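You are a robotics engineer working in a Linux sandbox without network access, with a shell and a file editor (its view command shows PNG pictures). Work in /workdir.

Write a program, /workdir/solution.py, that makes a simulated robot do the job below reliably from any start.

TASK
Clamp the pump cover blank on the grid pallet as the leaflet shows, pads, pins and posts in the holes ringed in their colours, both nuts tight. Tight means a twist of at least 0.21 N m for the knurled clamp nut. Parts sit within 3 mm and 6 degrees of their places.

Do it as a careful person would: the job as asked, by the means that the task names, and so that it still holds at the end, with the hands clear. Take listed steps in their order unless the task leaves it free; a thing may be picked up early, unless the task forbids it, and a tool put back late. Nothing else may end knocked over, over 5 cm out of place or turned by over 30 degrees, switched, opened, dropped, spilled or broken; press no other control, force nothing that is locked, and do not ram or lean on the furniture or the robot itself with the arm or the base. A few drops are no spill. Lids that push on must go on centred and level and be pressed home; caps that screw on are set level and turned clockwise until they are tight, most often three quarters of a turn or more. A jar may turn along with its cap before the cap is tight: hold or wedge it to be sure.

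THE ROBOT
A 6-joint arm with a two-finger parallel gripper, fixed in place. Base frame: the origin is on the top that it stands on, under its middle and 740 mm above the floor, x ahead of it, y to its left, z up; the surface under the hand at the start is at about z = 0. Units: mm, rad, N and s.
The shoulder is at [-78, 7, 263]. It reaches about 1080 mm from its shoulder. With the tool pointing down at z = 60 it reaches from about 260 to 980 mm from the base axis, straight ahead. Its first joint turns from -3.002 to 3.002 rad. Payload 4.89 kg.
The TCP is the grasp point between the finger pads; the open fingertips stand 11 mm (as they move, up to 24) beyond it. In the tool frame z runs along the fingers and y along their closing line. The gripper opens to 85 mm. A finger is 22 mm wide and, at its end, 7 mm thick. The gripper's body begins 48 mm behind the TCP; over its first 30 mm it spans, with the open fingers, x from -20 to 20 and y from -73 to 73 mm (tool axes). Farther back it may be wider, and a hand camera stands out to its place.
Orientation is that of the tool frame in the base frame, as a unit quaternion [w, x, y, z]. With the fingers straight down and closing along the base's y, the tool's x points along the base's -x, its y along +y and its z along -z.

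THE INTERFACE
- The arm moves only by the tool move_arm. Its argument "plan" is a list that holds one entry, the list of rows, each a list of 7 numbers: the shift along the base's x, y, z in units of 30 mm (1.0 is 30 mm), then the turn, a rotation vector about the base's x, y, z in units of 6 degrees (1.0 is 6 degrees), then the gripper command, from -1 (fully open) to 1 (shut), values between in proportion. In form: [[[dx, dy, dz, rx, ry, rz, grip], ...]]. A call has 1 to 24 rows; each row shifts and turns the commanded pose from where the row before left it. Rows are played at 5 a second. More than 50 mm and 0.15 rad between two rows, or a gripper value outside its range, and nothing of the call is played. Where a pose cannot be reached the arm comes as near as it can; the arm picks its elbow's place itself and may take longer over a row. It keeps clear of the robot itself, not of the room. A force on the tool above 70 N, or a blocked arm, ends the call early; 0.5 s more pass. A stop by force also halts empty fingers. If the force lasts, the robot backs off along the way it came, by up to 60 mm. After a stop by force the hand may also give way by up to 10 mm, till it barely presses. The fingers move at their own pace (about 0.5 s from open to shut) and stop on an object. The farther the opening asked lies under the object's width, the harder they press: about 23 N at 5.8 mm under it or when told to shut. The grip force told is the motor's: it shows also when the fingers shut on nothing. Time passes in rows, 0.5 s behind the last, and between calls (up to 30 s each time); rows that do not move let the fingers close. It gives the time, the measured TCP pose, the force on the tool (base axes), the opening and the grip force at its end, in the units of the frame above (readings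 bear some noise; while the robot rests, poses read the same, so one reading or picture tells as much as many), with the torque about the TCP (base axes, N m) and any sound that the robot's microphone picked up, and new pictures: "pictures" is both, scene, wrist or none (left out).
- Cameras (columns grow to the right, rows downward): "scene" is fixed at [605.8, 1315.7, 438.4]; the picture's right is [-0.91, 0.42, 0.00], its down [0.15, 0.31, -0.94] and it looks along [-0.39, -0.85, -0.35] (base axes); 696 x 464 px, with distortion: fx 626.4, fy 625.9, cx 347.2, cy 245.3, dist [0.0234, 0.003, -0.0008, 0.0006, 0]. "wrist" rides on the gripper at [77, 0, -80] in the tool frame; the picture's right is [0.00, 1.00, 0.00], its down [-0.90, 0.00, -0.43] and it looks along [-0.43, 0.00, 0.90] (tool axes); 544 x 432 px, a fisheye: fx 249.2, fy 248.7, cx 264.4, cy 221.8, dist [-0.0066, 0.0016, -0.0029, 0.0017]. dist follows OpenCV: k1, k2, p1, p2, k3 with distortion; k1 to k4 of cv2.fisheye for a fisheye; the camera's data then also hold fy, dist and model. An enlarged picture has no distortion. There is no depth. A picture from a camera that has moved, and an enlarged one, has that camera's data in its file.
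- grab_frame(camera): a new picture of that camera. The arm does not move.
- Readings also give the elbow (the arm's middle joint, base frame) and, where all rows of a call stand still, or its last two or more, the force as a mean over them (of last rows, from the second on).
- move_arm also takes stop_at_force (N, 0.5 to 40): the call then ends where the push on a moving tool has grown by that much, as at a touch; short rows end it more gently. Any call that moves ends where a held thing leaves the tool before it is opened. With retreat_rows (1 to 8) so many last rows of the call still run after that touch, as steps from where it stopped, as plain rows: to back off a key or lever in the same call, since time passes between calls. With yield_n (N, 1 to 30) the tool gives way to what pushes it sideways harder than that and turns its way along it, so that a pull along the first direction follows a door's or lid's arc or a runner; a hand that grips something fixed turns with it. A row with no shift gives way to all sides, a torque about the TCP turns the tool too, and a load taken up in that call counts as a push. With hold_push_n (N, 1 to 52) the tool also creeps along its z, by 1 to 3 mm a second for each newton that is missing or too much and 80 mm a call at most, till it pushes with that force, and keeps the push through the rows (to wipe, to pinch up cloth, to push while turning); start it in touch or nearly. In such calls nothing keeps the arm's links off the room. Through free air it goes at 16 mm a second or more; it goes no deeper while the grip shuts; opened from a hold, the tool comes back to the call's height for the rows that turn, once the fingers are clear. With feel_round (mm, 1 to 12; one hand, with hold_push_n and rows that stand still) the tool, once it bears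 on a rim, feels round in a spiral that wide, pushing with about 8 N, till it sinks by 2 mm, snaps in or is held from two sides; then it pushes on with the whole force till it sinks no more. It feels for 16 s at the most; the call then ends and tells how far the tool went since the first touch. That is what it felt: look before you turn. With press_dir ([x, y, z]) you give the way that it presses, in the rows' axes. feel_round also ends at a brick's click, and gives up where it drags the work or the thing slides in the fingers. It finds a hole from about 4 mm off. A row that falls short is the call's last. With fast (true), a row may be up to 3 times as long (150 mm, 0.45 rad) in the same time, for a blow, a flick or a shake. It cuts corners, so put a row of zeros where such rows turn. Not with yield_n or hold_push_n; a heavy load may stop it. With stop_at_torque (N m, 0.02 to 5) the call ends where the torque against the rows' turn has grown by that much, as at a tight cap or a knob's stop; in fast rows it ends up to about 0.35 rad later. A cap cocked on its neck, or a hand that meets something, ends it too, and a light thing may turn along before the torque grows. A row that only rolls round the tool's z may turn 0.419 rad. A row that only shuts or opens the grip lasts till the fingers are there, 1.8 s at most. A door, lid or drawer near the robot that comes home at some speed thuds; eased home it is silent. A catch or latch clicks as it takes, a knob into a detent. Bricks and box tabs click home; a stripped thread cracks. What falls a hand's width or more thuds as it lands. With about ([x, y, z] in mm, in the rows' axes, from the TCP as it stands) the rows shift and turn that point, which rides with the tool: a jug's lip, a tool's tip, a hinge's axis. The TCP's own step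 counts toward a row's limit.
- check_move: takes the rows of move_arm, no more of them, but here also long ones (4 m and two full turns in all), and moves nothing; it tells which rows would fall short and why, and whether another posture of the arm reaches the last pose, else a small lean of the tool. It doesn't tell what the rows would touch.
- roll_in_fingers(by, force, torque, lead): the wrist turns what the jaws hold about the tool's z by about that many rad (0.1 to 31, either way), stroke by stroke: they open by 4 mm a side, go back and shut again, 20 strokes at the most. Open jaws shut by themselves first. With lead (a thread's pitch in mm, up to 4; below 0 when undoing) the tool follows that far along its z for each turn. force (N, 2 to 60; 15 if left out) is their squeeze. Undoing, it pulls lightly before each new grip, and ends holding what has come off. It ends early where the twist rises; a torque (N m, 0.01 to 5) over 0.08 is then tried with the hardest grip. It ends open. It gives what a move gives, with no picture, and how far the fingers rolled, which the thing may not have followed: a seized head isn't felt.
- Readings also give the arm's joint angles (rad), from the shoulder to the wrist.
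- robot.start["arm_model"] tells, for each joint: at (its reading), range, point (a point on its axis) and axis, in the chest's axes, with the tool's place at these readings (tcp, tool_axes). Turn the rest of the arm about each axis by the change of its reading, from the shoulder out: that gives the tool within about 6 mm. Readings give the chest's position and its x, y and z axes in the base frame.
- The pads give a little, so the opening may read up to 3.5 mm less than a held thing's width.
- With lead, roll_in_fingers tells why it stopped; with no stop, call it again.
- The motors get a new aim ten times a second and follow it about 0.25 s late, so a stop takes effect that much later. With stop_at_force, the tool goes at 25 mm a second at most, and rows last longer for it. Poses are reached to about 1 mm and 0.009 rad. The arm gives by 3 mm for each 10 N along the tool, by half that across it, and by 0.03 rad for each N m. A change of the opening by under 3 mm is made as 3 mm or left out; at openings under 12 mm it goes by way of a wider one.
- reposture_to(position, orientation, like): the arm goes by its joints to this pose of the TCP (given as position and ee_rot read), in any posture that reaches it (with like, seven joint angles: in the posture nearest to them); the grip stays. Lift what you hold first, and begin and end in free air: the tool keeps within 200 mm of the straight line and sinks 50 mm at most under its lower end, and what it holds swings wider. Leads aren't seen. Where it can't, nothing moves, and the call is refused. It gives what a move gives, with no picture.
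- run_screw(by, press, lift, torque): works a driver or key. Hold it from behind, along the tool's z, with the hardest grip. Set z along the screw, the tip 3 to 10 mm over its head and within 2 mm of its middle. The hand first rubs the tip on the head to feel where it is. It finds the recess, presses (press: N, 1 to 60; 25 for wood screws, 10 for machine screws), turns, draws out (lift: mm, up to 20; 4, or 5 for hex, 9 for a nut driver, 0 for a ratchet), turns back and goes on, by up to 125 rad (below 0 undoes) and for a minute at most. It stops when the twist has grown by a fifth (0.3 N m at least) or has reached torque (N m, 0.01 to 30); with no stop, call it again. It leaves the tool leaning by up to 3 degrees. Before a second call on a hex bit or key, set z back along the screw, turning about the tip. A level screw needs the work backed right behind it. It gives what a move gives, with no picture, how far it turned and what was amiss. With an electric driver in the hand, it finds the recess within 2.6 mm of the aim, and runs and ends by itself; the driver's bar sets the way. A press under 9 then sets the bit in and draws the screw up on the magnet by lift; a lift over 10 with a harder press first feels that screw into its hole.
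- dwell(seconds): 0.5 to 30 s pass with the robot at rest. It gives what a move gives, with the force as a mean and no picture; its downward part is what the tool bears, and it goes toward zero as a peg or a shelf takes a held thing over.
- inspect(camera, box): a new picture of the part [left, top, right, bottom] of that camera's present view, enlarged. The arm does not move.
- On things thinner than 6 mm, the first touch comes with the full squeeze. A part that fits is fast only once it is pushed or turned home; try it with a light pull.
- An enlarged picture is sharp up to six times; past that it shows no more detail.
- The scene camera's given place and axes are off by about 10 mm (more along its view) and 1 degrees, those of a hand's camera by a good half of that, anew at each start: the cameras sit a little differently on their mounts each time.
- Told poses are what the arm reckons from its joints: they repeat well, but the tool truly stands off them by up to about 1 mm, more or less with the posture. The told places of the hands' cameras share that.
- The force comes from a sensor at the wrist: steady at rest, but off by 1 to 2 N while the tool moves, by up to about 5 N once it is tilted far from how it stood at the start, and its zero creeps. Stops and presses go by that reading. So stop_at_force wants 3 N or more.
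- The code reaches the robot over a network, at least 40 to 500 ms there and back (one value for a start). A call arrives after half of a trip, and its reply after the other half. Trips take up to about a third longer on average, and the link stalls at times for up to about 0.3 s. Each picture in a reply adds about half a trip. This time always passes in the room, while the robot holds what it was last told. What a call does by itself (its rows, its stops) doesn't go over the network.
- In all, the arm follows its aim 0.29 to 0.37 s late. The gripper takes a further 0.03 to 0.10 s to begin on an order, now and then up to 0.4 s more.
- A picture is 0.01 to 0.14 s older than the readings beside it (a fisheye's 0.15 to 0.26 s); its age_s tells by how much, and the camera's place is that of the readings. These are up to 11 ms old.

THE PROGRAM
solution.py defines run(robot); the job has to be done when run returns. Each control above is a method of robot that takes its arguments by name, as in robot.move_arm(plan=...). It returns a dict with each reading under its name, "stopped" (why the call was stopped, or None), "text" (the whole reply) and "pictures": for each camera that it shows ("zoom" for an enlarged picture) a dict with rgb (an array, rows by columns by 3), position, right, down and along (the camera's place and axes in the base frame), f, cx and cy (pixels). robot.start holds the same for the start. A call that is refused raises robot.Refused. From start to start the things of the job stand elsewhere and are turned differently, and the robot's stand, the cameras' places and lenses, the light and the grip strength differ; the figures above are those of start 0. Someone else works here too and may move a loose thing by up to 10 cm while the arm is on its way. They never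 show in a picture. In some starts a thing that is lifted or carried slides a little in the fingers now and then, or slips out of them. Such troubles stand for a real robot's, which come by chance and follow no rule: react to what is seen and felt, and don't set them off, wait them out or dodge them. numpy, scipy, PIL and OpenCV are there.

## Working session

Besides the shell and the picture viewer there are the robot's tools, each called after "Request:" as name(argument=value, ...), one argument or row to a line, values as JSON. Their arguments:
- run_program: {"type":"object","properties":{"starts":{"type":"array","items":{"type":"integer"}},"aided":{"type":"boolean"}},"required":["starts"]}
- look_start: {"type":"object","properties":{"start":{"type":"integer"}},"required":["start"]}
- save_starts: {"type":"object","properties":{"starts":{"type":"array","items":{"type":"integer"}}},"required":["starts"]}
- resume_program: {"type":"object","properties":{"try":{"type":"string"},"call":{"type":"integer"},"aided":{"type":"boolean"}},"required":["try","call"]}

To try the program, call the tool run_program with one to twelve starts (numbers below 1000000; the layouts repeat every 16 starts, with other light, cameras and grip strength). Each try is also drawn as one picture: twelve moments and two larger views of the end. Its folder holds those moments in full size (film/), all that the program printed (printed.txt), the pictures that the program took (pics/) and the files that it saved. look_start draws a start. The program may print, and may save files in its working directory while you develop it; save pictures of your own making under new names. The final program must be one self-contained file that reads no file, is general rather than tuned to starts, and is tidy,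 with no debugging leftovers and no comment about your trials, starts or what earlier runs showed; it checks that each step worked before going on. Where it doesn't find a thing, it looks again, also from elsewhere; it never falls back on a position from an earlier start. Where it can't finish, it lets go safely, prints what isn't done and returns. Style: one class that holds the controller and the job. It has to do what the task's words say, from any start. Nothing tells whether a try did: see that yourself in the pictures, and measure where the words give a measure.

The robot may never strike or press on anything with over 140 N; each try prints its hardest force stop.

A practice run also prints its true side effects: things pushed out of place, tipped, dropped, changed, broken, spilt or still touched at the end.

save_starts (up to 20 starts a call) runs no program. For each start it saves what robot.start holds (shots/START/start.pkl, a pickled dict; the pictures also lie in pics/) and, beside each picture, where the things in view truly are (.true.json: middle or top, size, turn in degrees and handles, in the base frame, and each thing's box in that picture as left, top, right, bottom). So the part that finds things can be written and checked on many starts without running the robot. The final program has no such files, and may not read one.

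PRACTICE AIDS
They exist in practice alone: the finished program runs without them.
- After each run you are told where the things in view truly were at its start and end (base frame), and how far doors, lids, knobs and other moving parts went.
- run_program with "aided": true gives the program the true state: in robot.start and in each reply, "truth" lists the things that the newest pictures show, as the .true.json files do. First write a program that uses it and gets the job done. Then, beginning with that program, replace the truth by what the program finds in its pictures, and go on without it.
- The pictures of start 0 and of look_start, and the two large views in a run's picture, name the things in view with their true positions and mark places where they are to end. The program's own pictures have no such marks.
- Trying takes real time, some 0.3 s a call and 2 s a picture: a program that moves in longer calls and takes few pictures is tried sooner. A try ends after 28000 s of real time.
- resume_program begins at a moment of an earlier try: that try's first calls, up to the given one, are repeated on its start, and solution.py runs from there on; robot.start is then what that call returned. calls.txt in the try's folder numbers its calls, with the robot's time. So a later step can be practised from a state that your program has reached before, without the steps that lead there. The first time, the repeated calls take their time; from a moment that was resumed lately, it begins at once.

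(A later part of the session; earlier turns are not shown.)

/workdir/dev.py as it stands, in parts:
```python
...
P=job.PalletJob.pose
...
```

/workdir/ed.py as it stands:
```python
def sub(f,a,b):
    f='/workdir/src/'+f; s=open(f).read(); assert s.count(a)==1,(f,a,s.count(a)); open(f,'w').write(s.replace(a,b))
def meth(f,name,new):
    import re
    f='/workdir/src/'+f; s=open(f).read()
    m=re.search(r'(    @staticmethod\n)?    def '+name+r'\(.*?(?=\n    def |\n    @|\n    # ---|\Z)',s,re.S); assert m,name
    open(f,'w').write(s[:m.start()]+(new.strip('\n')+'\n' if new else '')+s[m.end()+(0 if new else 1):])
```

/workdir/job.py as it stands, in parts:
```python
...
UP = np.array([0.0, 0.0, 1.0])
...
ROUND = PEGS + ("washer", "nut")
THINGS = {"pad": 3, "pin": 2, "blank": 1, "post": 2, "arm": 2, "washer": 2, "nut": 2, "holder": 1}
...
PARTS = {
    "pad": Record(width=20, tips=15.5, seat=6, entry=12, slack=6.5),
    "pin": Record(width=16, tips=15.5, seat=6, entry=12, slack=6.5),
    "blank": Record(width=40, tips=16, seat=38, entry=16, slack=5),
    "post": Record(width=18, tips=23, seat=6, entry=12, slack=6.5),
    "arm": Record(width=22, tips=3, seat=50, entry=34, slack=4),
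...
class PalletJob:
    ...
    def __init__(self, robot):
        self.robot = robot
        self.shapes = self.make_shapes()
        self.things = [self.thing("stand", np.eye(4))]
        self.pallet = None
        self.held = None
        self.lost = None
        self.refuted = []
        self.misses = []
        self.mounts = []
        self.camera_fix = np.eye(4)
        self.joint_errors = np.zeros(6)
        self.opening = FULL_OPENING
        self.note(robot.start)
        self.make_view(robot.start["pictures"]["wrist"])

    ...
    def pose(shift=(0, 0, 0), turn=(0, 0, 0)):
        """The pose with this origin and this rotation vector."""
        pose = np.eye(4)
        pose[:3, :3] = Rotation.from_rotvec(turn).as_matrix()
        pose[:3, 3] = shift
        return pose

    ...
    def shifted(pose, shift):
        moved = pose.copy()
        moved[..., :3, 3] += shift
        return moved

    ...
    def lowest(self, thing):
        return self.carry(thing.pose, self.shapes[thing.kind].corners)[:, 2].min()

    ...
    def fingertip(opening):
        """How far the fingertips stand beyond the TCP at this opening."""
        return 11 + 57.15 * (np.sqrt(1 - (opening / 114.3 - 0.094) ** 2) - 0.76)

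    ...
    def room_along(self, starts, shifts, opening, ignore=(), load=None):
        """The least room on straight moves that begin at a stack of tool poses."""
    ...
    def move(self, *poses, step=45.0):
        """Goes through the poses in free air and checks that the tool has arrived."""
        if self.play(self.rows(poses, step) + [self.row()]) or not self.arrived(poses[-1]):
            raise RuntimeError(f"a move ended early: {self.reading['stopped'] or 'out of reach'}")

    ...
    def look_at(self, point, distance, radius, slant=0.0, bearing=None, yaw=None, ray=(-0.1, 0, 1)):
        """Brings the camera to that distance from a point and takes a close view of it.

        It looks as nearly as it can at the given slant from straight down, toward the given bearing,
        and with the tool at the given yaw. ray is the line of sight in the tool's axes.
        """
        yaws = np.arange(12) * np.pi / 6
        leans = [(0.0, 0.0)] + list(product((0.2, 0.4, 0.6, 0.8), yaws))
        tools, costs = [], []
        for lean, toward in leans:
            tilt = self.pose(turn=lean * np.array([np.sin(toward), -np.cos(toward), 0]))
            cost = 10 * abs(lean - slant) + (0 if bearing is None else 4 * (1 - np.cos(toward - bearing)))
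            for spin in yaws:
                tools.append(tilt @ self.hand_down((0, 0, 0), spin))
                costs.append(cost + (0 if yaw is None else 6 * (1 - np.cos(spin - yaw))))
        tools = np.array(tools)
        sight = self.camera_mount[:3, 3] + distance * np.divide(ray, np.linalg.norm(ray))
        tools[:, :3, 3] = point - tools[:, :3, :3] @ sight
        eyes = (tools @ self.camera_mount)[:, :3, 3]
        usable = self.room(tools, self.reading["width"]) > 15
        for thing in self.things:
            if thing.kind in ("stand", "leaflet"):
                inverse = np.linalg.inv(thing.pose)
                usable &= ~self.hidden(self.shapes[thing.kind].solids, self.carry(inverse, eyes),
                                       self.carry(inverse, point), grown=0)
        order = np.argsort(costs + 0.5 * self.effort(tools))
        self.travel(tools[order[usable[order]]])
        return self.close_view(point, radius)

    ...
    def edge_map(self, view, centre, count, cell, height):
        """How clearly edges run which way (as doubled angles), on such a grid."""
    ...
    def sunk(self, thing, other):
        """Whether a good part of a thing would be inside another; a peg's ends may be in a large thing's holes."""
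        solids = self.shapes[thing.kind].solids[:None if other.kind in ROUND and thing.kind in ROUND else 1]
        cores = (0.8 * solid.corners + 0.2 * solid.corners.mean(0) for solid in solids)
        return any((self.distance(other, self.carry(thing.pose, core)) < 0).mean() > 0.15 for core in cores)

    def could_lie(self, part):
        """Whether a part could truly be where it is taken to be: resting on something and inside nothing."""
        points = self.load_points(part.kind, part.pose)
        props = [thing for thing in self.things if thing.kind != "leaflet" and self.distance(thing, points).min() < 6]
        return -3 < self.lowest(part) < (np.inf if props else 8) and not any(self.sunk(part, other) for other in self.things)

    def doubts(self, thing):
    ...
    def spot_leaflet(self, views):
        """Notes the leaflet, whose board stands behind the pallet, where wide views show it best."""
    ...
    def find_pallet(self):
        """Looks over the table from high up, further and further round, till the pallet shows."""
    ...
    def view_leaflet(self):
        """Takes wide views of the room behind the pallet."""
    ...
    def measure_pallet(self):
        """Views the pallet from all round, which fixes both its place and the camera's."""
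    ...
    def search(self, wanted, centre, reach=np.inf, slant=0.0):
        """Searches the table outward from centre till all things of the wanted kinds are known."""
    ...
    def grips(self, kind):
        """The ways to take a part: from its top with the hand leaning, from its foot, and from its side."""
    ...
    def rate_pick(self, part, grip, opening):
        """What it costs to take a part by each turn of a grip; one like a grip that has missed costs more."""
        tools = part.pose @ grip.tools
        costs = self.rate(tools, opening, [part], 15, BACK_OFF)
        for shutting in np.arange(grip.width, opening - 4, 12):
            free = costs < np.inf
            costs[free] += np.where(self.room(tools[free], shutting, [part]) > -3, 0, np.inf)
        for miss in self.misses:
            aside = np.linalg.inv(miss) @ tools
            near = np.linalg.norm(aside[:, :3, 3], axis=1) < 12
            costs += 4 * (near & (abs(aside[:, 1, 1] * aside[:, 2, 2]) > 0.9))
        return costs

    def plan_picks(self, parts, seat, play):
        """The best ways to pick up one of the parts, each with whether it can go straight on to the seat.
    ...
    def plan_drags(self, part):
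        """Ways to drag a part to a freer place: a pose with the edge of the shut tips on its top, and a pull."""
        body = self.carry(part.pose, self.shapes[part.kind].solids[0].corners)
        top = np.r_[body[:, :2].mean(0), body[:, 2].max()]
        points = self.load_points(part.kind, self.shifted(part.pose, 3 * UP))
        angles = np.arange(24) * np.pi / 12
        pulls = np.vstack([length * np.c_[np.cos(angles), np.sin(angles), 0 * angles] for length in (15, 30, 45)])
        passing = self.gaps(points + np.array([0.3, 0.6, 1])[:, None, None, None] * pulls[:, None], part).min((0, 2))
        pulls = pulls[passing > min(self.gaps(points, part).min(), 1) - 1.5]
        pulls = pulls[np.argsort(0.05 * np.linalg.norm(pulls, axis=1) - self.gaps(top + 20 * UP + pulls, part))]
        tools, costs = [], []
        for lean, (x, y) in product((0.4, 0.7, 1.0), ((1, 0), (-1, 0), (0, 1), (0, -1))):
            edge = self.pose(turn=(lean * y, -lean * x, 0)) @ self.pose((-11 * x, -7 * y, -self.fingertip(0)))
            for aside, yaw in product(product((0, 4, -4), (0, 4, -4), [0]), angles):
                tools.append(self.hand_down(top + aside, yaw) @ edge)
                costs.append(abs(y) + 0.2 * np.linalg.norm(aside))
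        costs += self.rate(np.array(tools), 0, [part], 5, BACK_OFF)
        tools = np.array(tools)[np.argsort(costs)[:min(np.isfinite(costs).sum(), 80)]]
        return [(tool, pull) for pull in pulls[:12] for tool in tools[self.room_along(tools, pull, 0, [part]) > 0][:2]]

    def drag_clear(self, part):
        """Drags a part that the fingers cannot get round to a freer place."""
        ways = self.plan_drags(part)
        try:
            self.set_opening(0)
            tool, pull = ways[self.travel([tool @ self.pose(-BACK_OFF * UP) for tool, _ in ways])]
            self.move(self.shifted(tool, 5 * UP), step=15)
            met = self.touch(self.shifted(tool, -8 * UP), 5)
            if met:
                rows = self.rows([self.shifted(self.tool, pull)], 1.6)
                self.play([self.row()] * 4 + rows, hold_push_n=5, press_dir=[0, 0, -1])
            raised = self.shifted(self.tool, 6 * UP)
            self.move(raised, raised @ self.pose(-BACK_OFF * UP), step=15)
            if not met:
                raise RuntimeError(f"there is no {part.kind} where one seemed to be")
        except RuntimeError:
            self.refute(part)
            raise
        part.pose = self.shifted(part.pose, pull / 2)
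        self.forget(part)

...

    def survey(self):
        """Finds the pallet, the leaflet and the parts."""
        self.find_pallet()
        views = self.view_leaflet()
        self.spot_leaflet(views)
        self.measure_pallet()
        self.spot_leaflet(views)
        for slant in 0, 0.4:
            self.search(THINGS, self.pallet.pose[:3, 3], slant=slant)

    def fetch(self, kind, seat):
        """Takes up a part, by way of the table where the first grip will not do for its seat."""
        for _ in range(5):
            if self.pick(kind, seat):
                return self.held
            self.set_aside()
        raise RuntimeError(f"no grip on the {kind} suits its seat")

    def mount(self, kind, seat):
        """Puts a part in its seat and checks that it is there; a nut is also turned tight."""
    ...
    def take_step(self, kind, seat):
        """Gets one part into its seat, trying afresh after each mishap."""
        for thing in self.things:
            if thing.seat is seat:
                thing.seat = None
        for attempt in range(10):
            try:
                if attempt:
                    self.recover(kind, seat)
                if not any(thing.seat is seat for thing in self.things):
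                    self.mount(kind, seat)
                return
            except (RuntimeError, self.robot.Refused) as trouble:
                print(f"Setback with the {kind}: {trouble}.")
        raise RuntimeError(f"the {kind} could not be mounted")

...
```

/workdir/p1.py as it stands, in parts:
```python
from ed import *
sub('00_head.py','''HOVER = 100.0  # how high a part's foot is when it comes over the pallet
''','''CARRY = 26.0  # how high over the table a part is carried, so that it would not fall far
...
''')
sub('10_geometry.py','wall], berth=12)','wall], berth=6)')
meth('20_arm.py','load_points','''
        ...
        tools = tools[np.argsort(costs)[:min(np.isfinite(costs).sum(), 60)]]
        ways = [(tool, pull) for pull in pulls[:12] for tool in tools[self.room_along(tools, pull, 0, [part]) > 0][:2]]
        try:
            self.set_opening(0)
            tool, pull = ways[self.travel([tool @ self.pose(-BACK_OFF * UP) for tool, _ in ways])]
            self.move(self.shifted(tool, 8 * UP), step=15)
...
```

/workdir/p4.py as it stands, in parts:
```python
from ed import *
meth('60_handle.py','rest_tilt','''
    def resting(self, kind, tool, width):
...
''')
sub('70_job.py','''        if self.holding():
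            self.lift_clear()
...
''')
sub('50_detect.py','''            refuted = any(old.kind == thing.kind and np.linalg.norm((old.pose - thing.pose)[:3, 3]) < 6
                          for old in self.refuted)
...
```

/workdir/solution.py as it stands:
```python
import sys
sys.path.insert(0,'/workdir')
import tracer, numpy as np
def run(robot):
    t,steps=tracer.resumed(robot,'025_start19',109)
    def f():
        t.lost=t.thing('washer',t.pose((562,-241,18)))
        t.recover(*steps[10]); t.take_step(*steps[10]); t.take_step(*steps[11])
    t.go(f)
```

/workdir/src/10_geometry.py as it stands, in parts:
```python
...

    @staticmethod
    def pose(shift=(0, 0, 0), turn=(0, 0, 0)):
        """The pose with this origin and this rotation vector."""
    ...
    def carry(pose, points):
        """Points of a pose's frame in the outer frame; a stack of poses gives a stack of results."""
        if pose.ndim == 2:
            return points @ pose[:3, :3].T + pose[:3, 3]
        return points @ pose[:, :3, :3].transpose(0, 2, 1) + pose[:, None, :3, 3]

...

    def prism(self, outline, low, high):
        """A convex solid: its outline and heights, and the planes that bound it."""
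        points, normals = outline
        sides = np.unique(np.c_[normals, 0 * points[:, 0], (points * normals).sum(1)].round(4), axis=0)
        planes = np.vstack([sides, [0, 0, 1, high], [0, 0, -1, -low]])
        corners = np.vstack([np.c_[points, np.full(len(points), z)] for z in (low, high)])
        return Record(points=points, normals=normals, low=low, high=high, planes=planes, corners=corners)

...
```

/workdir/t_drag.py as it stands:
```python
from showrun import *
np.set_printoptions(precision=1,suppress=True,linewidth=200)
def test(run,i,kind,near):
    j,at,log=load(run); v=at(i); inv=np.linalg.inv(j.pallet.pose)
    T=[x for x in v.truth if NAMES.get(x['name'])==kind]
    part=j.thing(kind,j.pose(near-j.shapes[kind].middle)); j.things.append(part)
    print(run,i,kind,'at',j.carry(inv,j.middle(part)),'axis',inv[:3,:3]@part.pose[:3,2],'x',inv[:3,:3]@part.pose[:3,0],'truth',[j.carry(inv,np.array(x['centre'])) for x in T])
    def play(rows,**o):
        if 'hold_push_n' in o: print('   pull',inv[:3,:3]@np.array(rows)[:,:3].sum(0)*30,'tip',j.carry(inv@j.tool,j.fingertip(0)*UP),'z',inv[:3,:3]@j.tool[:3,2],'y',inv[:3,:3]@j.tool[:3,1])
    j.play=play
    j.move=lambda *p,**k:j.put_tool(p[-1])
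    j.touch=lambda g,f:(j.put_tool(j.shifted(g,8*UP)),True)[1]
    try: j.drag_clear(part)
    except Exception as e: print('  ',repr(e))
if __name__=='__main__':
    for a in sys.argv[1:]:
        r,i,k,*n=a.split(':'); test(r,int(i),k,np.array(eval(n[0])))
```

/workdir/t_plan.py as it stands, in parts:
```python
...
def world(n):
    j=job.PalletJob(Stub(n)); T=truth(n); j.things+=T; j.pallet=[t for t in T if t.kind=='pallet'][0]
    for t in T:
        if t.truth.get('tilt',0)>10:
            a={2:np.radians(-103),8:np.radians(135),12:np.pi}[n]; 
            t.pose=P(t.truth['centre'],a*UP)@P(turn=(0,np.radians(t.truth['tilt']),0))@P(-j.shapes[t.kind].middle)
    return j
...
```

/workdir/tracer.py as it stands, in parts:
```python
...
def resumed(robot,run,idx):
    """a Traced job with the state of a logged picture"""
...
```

```bash
cd /workdir && cat > e3.py <<'E'
from ed import *
H='60_handle.py'; D='50_detect.py'; J='70_job.py'
sub(H,'''        for miss in self.misses:
            aside = np.linalg.inv(miss) @ tools
            near = np.linalg.norm(aside[:, :3, 3], axis=1) < 12
            costs += 4 * (near & (abs(aside[:, 1, 1] * aside[:, 2, 2]) > 0.9))
        return costs
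''','''        return costs + 4 * self.times_tried(tools)

    def times_tried(self, tools):
        """For each tool pose, how many grips that missed, and how many drags, ended in one like it."""
        aside = np.linalg.inv(np.reshape(self.tried, (-1, 1, 4, 4))) @ tools
        near = np.linalg.norm(aside[..., :3, 3], axis=-1) < 12
        return (near & (abs(aside[..., 1, 1] * aside[..., 2, 2]) > 0.9)).sum(0)
''')
sub(H,'''        return [(tool, pull) for pull in pulls[:12] for tool in tools[self.room_along(tools, pull, 0, [part]) > 0][:2]]
''','''        ways = [(tool, pull) for pull in pulls[:12]
                for tool in tools[self.room_along(tools, pull, 0, [part]) > 0][:2]]
        return sorted(ways, key=lambda way: self.times_tried(self.shifted(*way)).sum())
''')
sub(H,'''            self.move(self.shifted(tool, 5 * UP), step=15)
''','''            self.tried.append(self.shifted(tool, pull))
            self.move(self.shifted(tool, 5 * UP), step=15)
''')
import re
for f in H,'00_head.py':
    p='/workdir/src/'+f; s=open(p).read(); open(p,'w').write(s.replace('self.misses','self.tried'))
sub(D,'''        return -3 < self.lowest(part) < (np.inf if props else 8) and not any(self.sunk(part, other) for other in self.things)
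''','''        rests = -3 < self.lowest(part) < (np.inf if props else 8)
        return rests and not any(self.sunk(part, other) for other in self.things)
''')
meth(J,'survey','''    def survey(self):
        """Finds the pallet, the leaflet and the parts; it begins afresh if the pallet cannot be measured."""
        for _ in range(3):
            try:
                self.find_pallet()
                views = self.view_leaflet()
                self.spot_leaflet(views)
                self.measure_pallet()
                self.spot_leaflet(views)
                break
            except (RuntimeError, self.robot.Refused) as trouble:
                print(f"Setback in the survey: {trouble}.")
                self.things = [thing for thing in self.things if thing is not self.pallet]
                self.camera_fix, self.joint_errors = np.eye(4), np.zeros(6)
        else:
            raise RuntimeError("the pallet could not be measured")
        for slant in 0, 0.4:
            self.search(THINGS, self.pallet.pose[:3, 3], slant=slant)
''')
sub(J,'range(10)','range(12)')
E
python e3.py && ./build.sh && awk 'length>120{print FILENAME": "FNR": "length": "$0}' src/*.py; cat build.sh; python -m pyflakes job.py 2>&1 | head; python t_drag.py 025_start19:86:washer:565.06,-249.04,22.84
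```

```text
1682 job.py
src/50_detect.py: 183: 122:         fields = [fft2([self.edge_map(view, point, count, cell, height).view(np.complex64)[..., 0] for height in heights])
src/60_handle.py: 324: 122:         return np.reshape([self.pose(spot, turn * UP) for spot in best for turn in np.arange(12) * np.pi / 6], (-1, 4, 4))
src/60_handle.py: 367: 124:         seats = np.array([seat @ self.pose(turn=step * np.pi / 12 * UP) for step in range(24 if part.kind in ROUND else 1)])
#!/bin/sh
cd /workdir && cat src/*.py > job.py && python3 -c "import job" && wc -l job.py
python3.13: No module named pyflakes
025_start19 86 washer at [-66.7  21.7  22.8] axis [ 0. -0.  1.] x [-1. -0.  0.] truth [array([-65.6,  21.7,  22.9]), array([  68.3, -100.4,    4.9])]
   pull [-11.9  43.4   0. ] tip [-66.6  19.3  30.4] z [ 0.  -0.4 -0.9] y [ 0.  -0.9  0.4]
```

```bash
cd /workdir && cat > e3.py <<'E'
from ed import *
H='60_handle.py'; D='50_detect.py'; J='70_job.py'
sub(D,'''        fields = [fft2([self.edge_map(view, point, count, cell, height).view(np.complex64)[..., 0] for height in heights])
                  for view in map(self.unexplained, views)]
''','''        fields = [fft2([self.edge_map(view, point, count, cell, z).view(np.complex64)[..., 0] for z in heights])
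                  for view in map(self.unexplained, views)]
''')
sub(H,'''        return np.reshape([self.pose(spot, turn * UP) for spot in best for turn in np.arange(12) * np.pi / 6], (-1, 4, 4))
''','''        turns = np.arange(12) * np.pi / 6
        return np.reshape([self.pose(spot, turn * UP) for spot in best for turn in turns], (-1, 4, 4))
''')
sub(H,'''        seats = np.array([seat @ self.pose(turn=step * np.pi / 12 * UP) for step in range(24 if part.kind in ROUND else 1)])
''','''        turns = np.arange(24 if part.kind in ROUND else 1) * np.pi / 12
        seats = np.array([seat @ self.pose(turn=turn * UP) for turn in turns])
''')
E
python e3.py; printf '\n\ndef run(robot):\n    PalletJob(robot).run()\n' > src/99_tail.py; ./build.sh; tail -8 job.py; python - <<'E'
import re,ast
s=open('/workdir/job.py').read(); t=ast.parse(s)
names=[n.name for n in ast.walk(t) if isinstance(n,ast.FunctionDef)]+[x.id for n in t.body if isinstance(n,ast.Assign) for x in ast.walk(n.targets[0]) if isinstance(x,ast.Name)]+[a.asname or a.name for n in t.body if isinstance(n,(ast.Import,ast.ImportFrom)) for a in n.names]
print([n for n in names if len(re.findall(r'\b'+n+r'\b',s))<2])
for f in ast.walk(t):
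    if isinstance(f,ast.FunctionDef):
        st={x.id for x in ast.walk(f) if isinstance(x,ast.Name) and isinstance(x.ctx,ast.Store)}|{a.arg for a in f.args.args}
        ld={x.id for x in ast.walk(f) if isinstance(x,ast.Name) and isinstance(x.ctx,ast.Load)}
        if st-ld-{'_'}: print(f.name,st-ld)
print(max(map(len,s.split('\n'))))
E
cat t_plan.py | head -30
```

```text
1685 job.py
        except (RuntimeError, self.robot.Refused) as trouble:
            undone = [kind for kind, _ in steps[:-2]] + ["the last tightening of the nuts"]
            print(f"Stopped: {trouble}. Not done: {', '.join(undone)}.")
        self.withdraw()


def run(robot):
    PalletJob(robot).run()
['__init__']
prism {'self'}
120
import os; os.environ['OMP_NUM_THREADS']=os.environ['OPENBLAS_NUM_THREADS']='1'
from dev import *
import sys, multiprocessing as mp
def world(n):
    j=job.PalletJob(Stub(n)); T=truth(n); j.things+=T; j.pallet=[t for t in T if t.kind=='pallet'][0]
    for t in T:
        if t.truth.get('tilt',0)>10:
            a={2:np.radians(-103),8:np.radians(135),12:np.pi}[n]; 
            t.pose=P(t.truth['centre'],a*UP)@P(turn=(0,np.radians(t.truth['tilt']),0))@P(-j.shapes[t.kind].middle)
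    return j
def one(n):
    j=world(n); o=f'{n}: '; t0=time.time()
    for kind,seat in j.seats():
        plans=j.plan_picks([t for t in j.things if t.kind==kind and t.seat is None],seat,12)
        if not plans:
            t=[t for t in j.things if t.kind==kind and t.seat is None][0]; o+=f'NONE {kind} {t.pose[:2,3]} '
        else:
            p=plans[0]; t=p.part; lean=np.degrees(np.arccos(min(1,-p.tool[2,2])))
            if lean>1 or not p.direct: o+=f"{kind}{t.pose[:2,3].round()} {lean:.0f}{'' if p.direct else ' aside'}{' end' if p.width>60 else ''}{' op %.0f'%p.opening} c{p.cost:.1f} n{len(plans)}; "
        t.pose=j.pallet.pose@seat; t.seat=seat
    return o+f't{time.time()-t0:.0f}'
if __name__=='__main__':
    with mp.Pool(2) as p: print('\n'.join(p.map(one,[int(x) for x in sys.argv[1:]] or range(16))))
```

```bash
cd /workdir && python - <<'E'
from ed import *
sub('10_geometry.py','''    def prism(self, outline, low, high):''','''    @staticmethod
    def prism(outline, low, high):''')
E
./build.sh && python t_plan.py 2 8 12 && cat > t_ov.py <<'E'
from t_plan import *
j=world(0)
for kind in 'pin','pad','post','nut','washer':
    body=j.shapes[kind].solids[0]; out=[]
    for g in j.grips(kind):
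        if g.width!=job.PARTS[kind].width: continue
        z=np.arange(body.low,body.high,0.1); p=j.carry(np.linalg.inv(g.holds[0]),np.c_[0*z,0*z,z])
        tip=j.fingertip(g.width); ov=((abs(p[:,0])<11)&(p[:,2]<tip)&(p[:,2]>tip-37)).sum()/10
        out.append((round(np.degrees(g.lean)),float(ov)))
    print(kind,sorted(set(out)))
rng=np.random.default_rng(0)
for kind,step in ('pin',3),('pad',0),('post',6):
  for _ in range(5):
    j=world(0); part=[t for t in j.things if t.kind==kind][0]; r=job.PARTS[kind].width/2
    part.pose=P((420+rng.uniform(-30,30),450+rng.uniform(-50,50),r),rng.uniform(0,6.28)*UP)@P(turn=(0,np.pi/2,0))@P(-j.shapes[kind].middle)
    plans=j.plan_picks([part],j.seats()[step][1],12)
    print(kind,[(round(np.degrees(np.arccos(min(1,-p.tool[2,2])))),round(float(p.tool[2,3])),bool(p.direct),round(float(p.cost),1)) for p in plans[:4]])
E
python t_ov.py
```

```text
1686 job.py
2: blank[270. -90.] 20 op 52 c3.2 n24; post[ 763. -248.] 90 aside op 30 c11.7 n16; arm[ 166. -122.] 46 end op 85 c12.7 n2; t13
8: pad[577. 320.] 54 op 32 c8.9 n15; blank[247. -44.] 20 op 52 c3.2 n21; arm[ 196. -173.] 20 aside op 34 c5.7 n89; nut[279. 178.] 6 aside op 42 c3.8 n36; t13
12: blank[ 195. -220.] 11 op 52 c1.8 n21; post[ 573. -228.] 54 op 30 c7.3 n13; arm[  75. -239.] 54 aside op 58 c14.8 n2; t12
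pin [(0, 14.3), (6, 13.2), (11, 12.1), (20, 10.3), (29, 8.4), (37, 7.1), (37, 8.4), (37, 12.5), (46, 6.2), (46, 8.4), (46, 12.0), (54, 6.3), (54, 8.4), (54, 12.6), (67, 6.0), (67, 12.0), (67, 14.6), (90, 13.6), (90, 13.7), (90, 17.3), (113, 6.1), (113, 12.1), (113, 14.5), (126, 6.5), (134, 6.5), (143, 6.5), (151, 6.5), (160, 8.4), (169, 10.2), (174, 11.3), (180, 12.5)]
pad [(0, 16.3), (6, 15.2), (11, 14.1), (20, 12.3), (29, 10.4), (37, 10.4), (37, 10.6), (37, 16.6), (46, 10.3), (46, 10.4), (46, 16.0), (54, 10.4), (54, 11.1), (54, 16.9), (67, 12.6), (67, 15.6), (67, 18.6), (90, 14.6), (90, 14.7), (90, 19.3), (113, 12.7), (113, 15.5), (113, 18.7), (126, 8.5), (134, 8.5), (143, 8.5), (151, 8.5), (160, 10.4), (169, 12.2), (174, 13.3), (180, 14.5)]
post [(0, 20.8), (6, 19.7), (11, 18.6), (20, 16.8), (29, 14.9), (37, 14.4), (37, 14.6), (37, 14.9), (46, 13.8), (46, 14.0), (46, 14.9), (54, 14.2), (54, 14.8), (54, 14.9), (67, 15.8), (67, 18.1), (90, 20.6), (90, 20.8), (90, 22.0), (113, 15.9), (113, 18.1), (126, 13.0), (134, 13.0), (143, 13.0), (151, 13.0), (160, 14.9), (169, 16.7), (174, 17.8), (180, 19.0)]
nut [(0, 10.4), (6, 9.3), (11, 8.2), (20, 8.0), (29, 8.0), (37, 7.4), (46, 6.3), (54, 4.9), (67, 10.5), (90, 10.2), (90, 10.3), (90, 10.5), (113, 10.5), (126, 3.0), (134, 4.4), (143, 5.5), (151, 6.1), (160, 6.1), (169, 6.3), (174, 7.4), (180, 8.5)]
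washer [(0, 7.3), (6, 6.2), (11, 5.1), (20, 4.9), (29, 4.9), (37, 4.3), (46, 3.2), (54, 1.8), (67, 9.7), (90, 9.7), (113, 9.7)]
pin [(54, 37, True, 9.2), (54, 31, False, 9.4), (46, 39, True, 9.5), (37, 40, True, 9.7)]
pin [(46, 39, True, 9.0), (54, 37, True, 9.2), (54, 31, False, 9.4), (46, 39, True, 9.5)]
pin [(54, 37, True, 9.2), (90, 21, False, 11.7), (90, 15, False, 12.3), (90, 27, False, 12.3)]
pin [(46, 39, True, 9.0), (54, 37, True, 9.2), (54, 31, False, 9.4), (46, 39, True, 9.5)]
pin [(46, 39, True, 9.1), (54, 37, True, 9.3), (54, 31, False, 9.5), (46, 39, True, 9.6)]
pad [(54, 39, True, 9.0), (54, 37, True, 9.2), (54, 31, False, 9.4), (90, 22, False, 11.7)]
pad [(54, 39, True, 9.0), (46, 39, True, 9.0), (54, 37, True, 9.2), (46, 40, True, 9.3)]
pad [(54, 39, True, 9.0), (46, 39, True, 9.1), (54, 37, True, 9.2), (46, 40, True, 9.4)]
pad [(54, 39, True, 9.0), (46, 39, True, 9.0), (54, 37, True, 9.2), (46, 40, True, 9.3)]
pad [(54, 39, True, 9.0), (46, 39, True, 9.1), (54, 37, True, 9.2), (46, 40, True, 9.4)]
post [(54, 46, True, 9.6), (46, 47, True, 9.7), (54, 45, True, 9.8), (46, 40, True, 9.8)]
post [(54, 46, True, 9.0), (46, 47, True, 9.0), (46, 40, True, 9.1), (54, 45, True, 9.1)]
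post [(54, 46, True, 9.1), (46, 47, True, 9.1), (46, 40, True, 9.2), (54, 45, True, 9.2)]
post [(54, 46, True, 9.0), (46, 47, True, 9.0), (46, 40, True, 9.1), (54, 45, True, 9.1)]
post [(54, 46, True, 9.0), (46, 47, True, 9.0), (46, 40, True, 9.1), (54, 45, True, 9.2)]
```

```bash
cd /workdir && cp job.py solution.py && rm -rf src_v3 && cp -r src src_v3 && cp job.py job_v3.py
```

```text
(no output)
```

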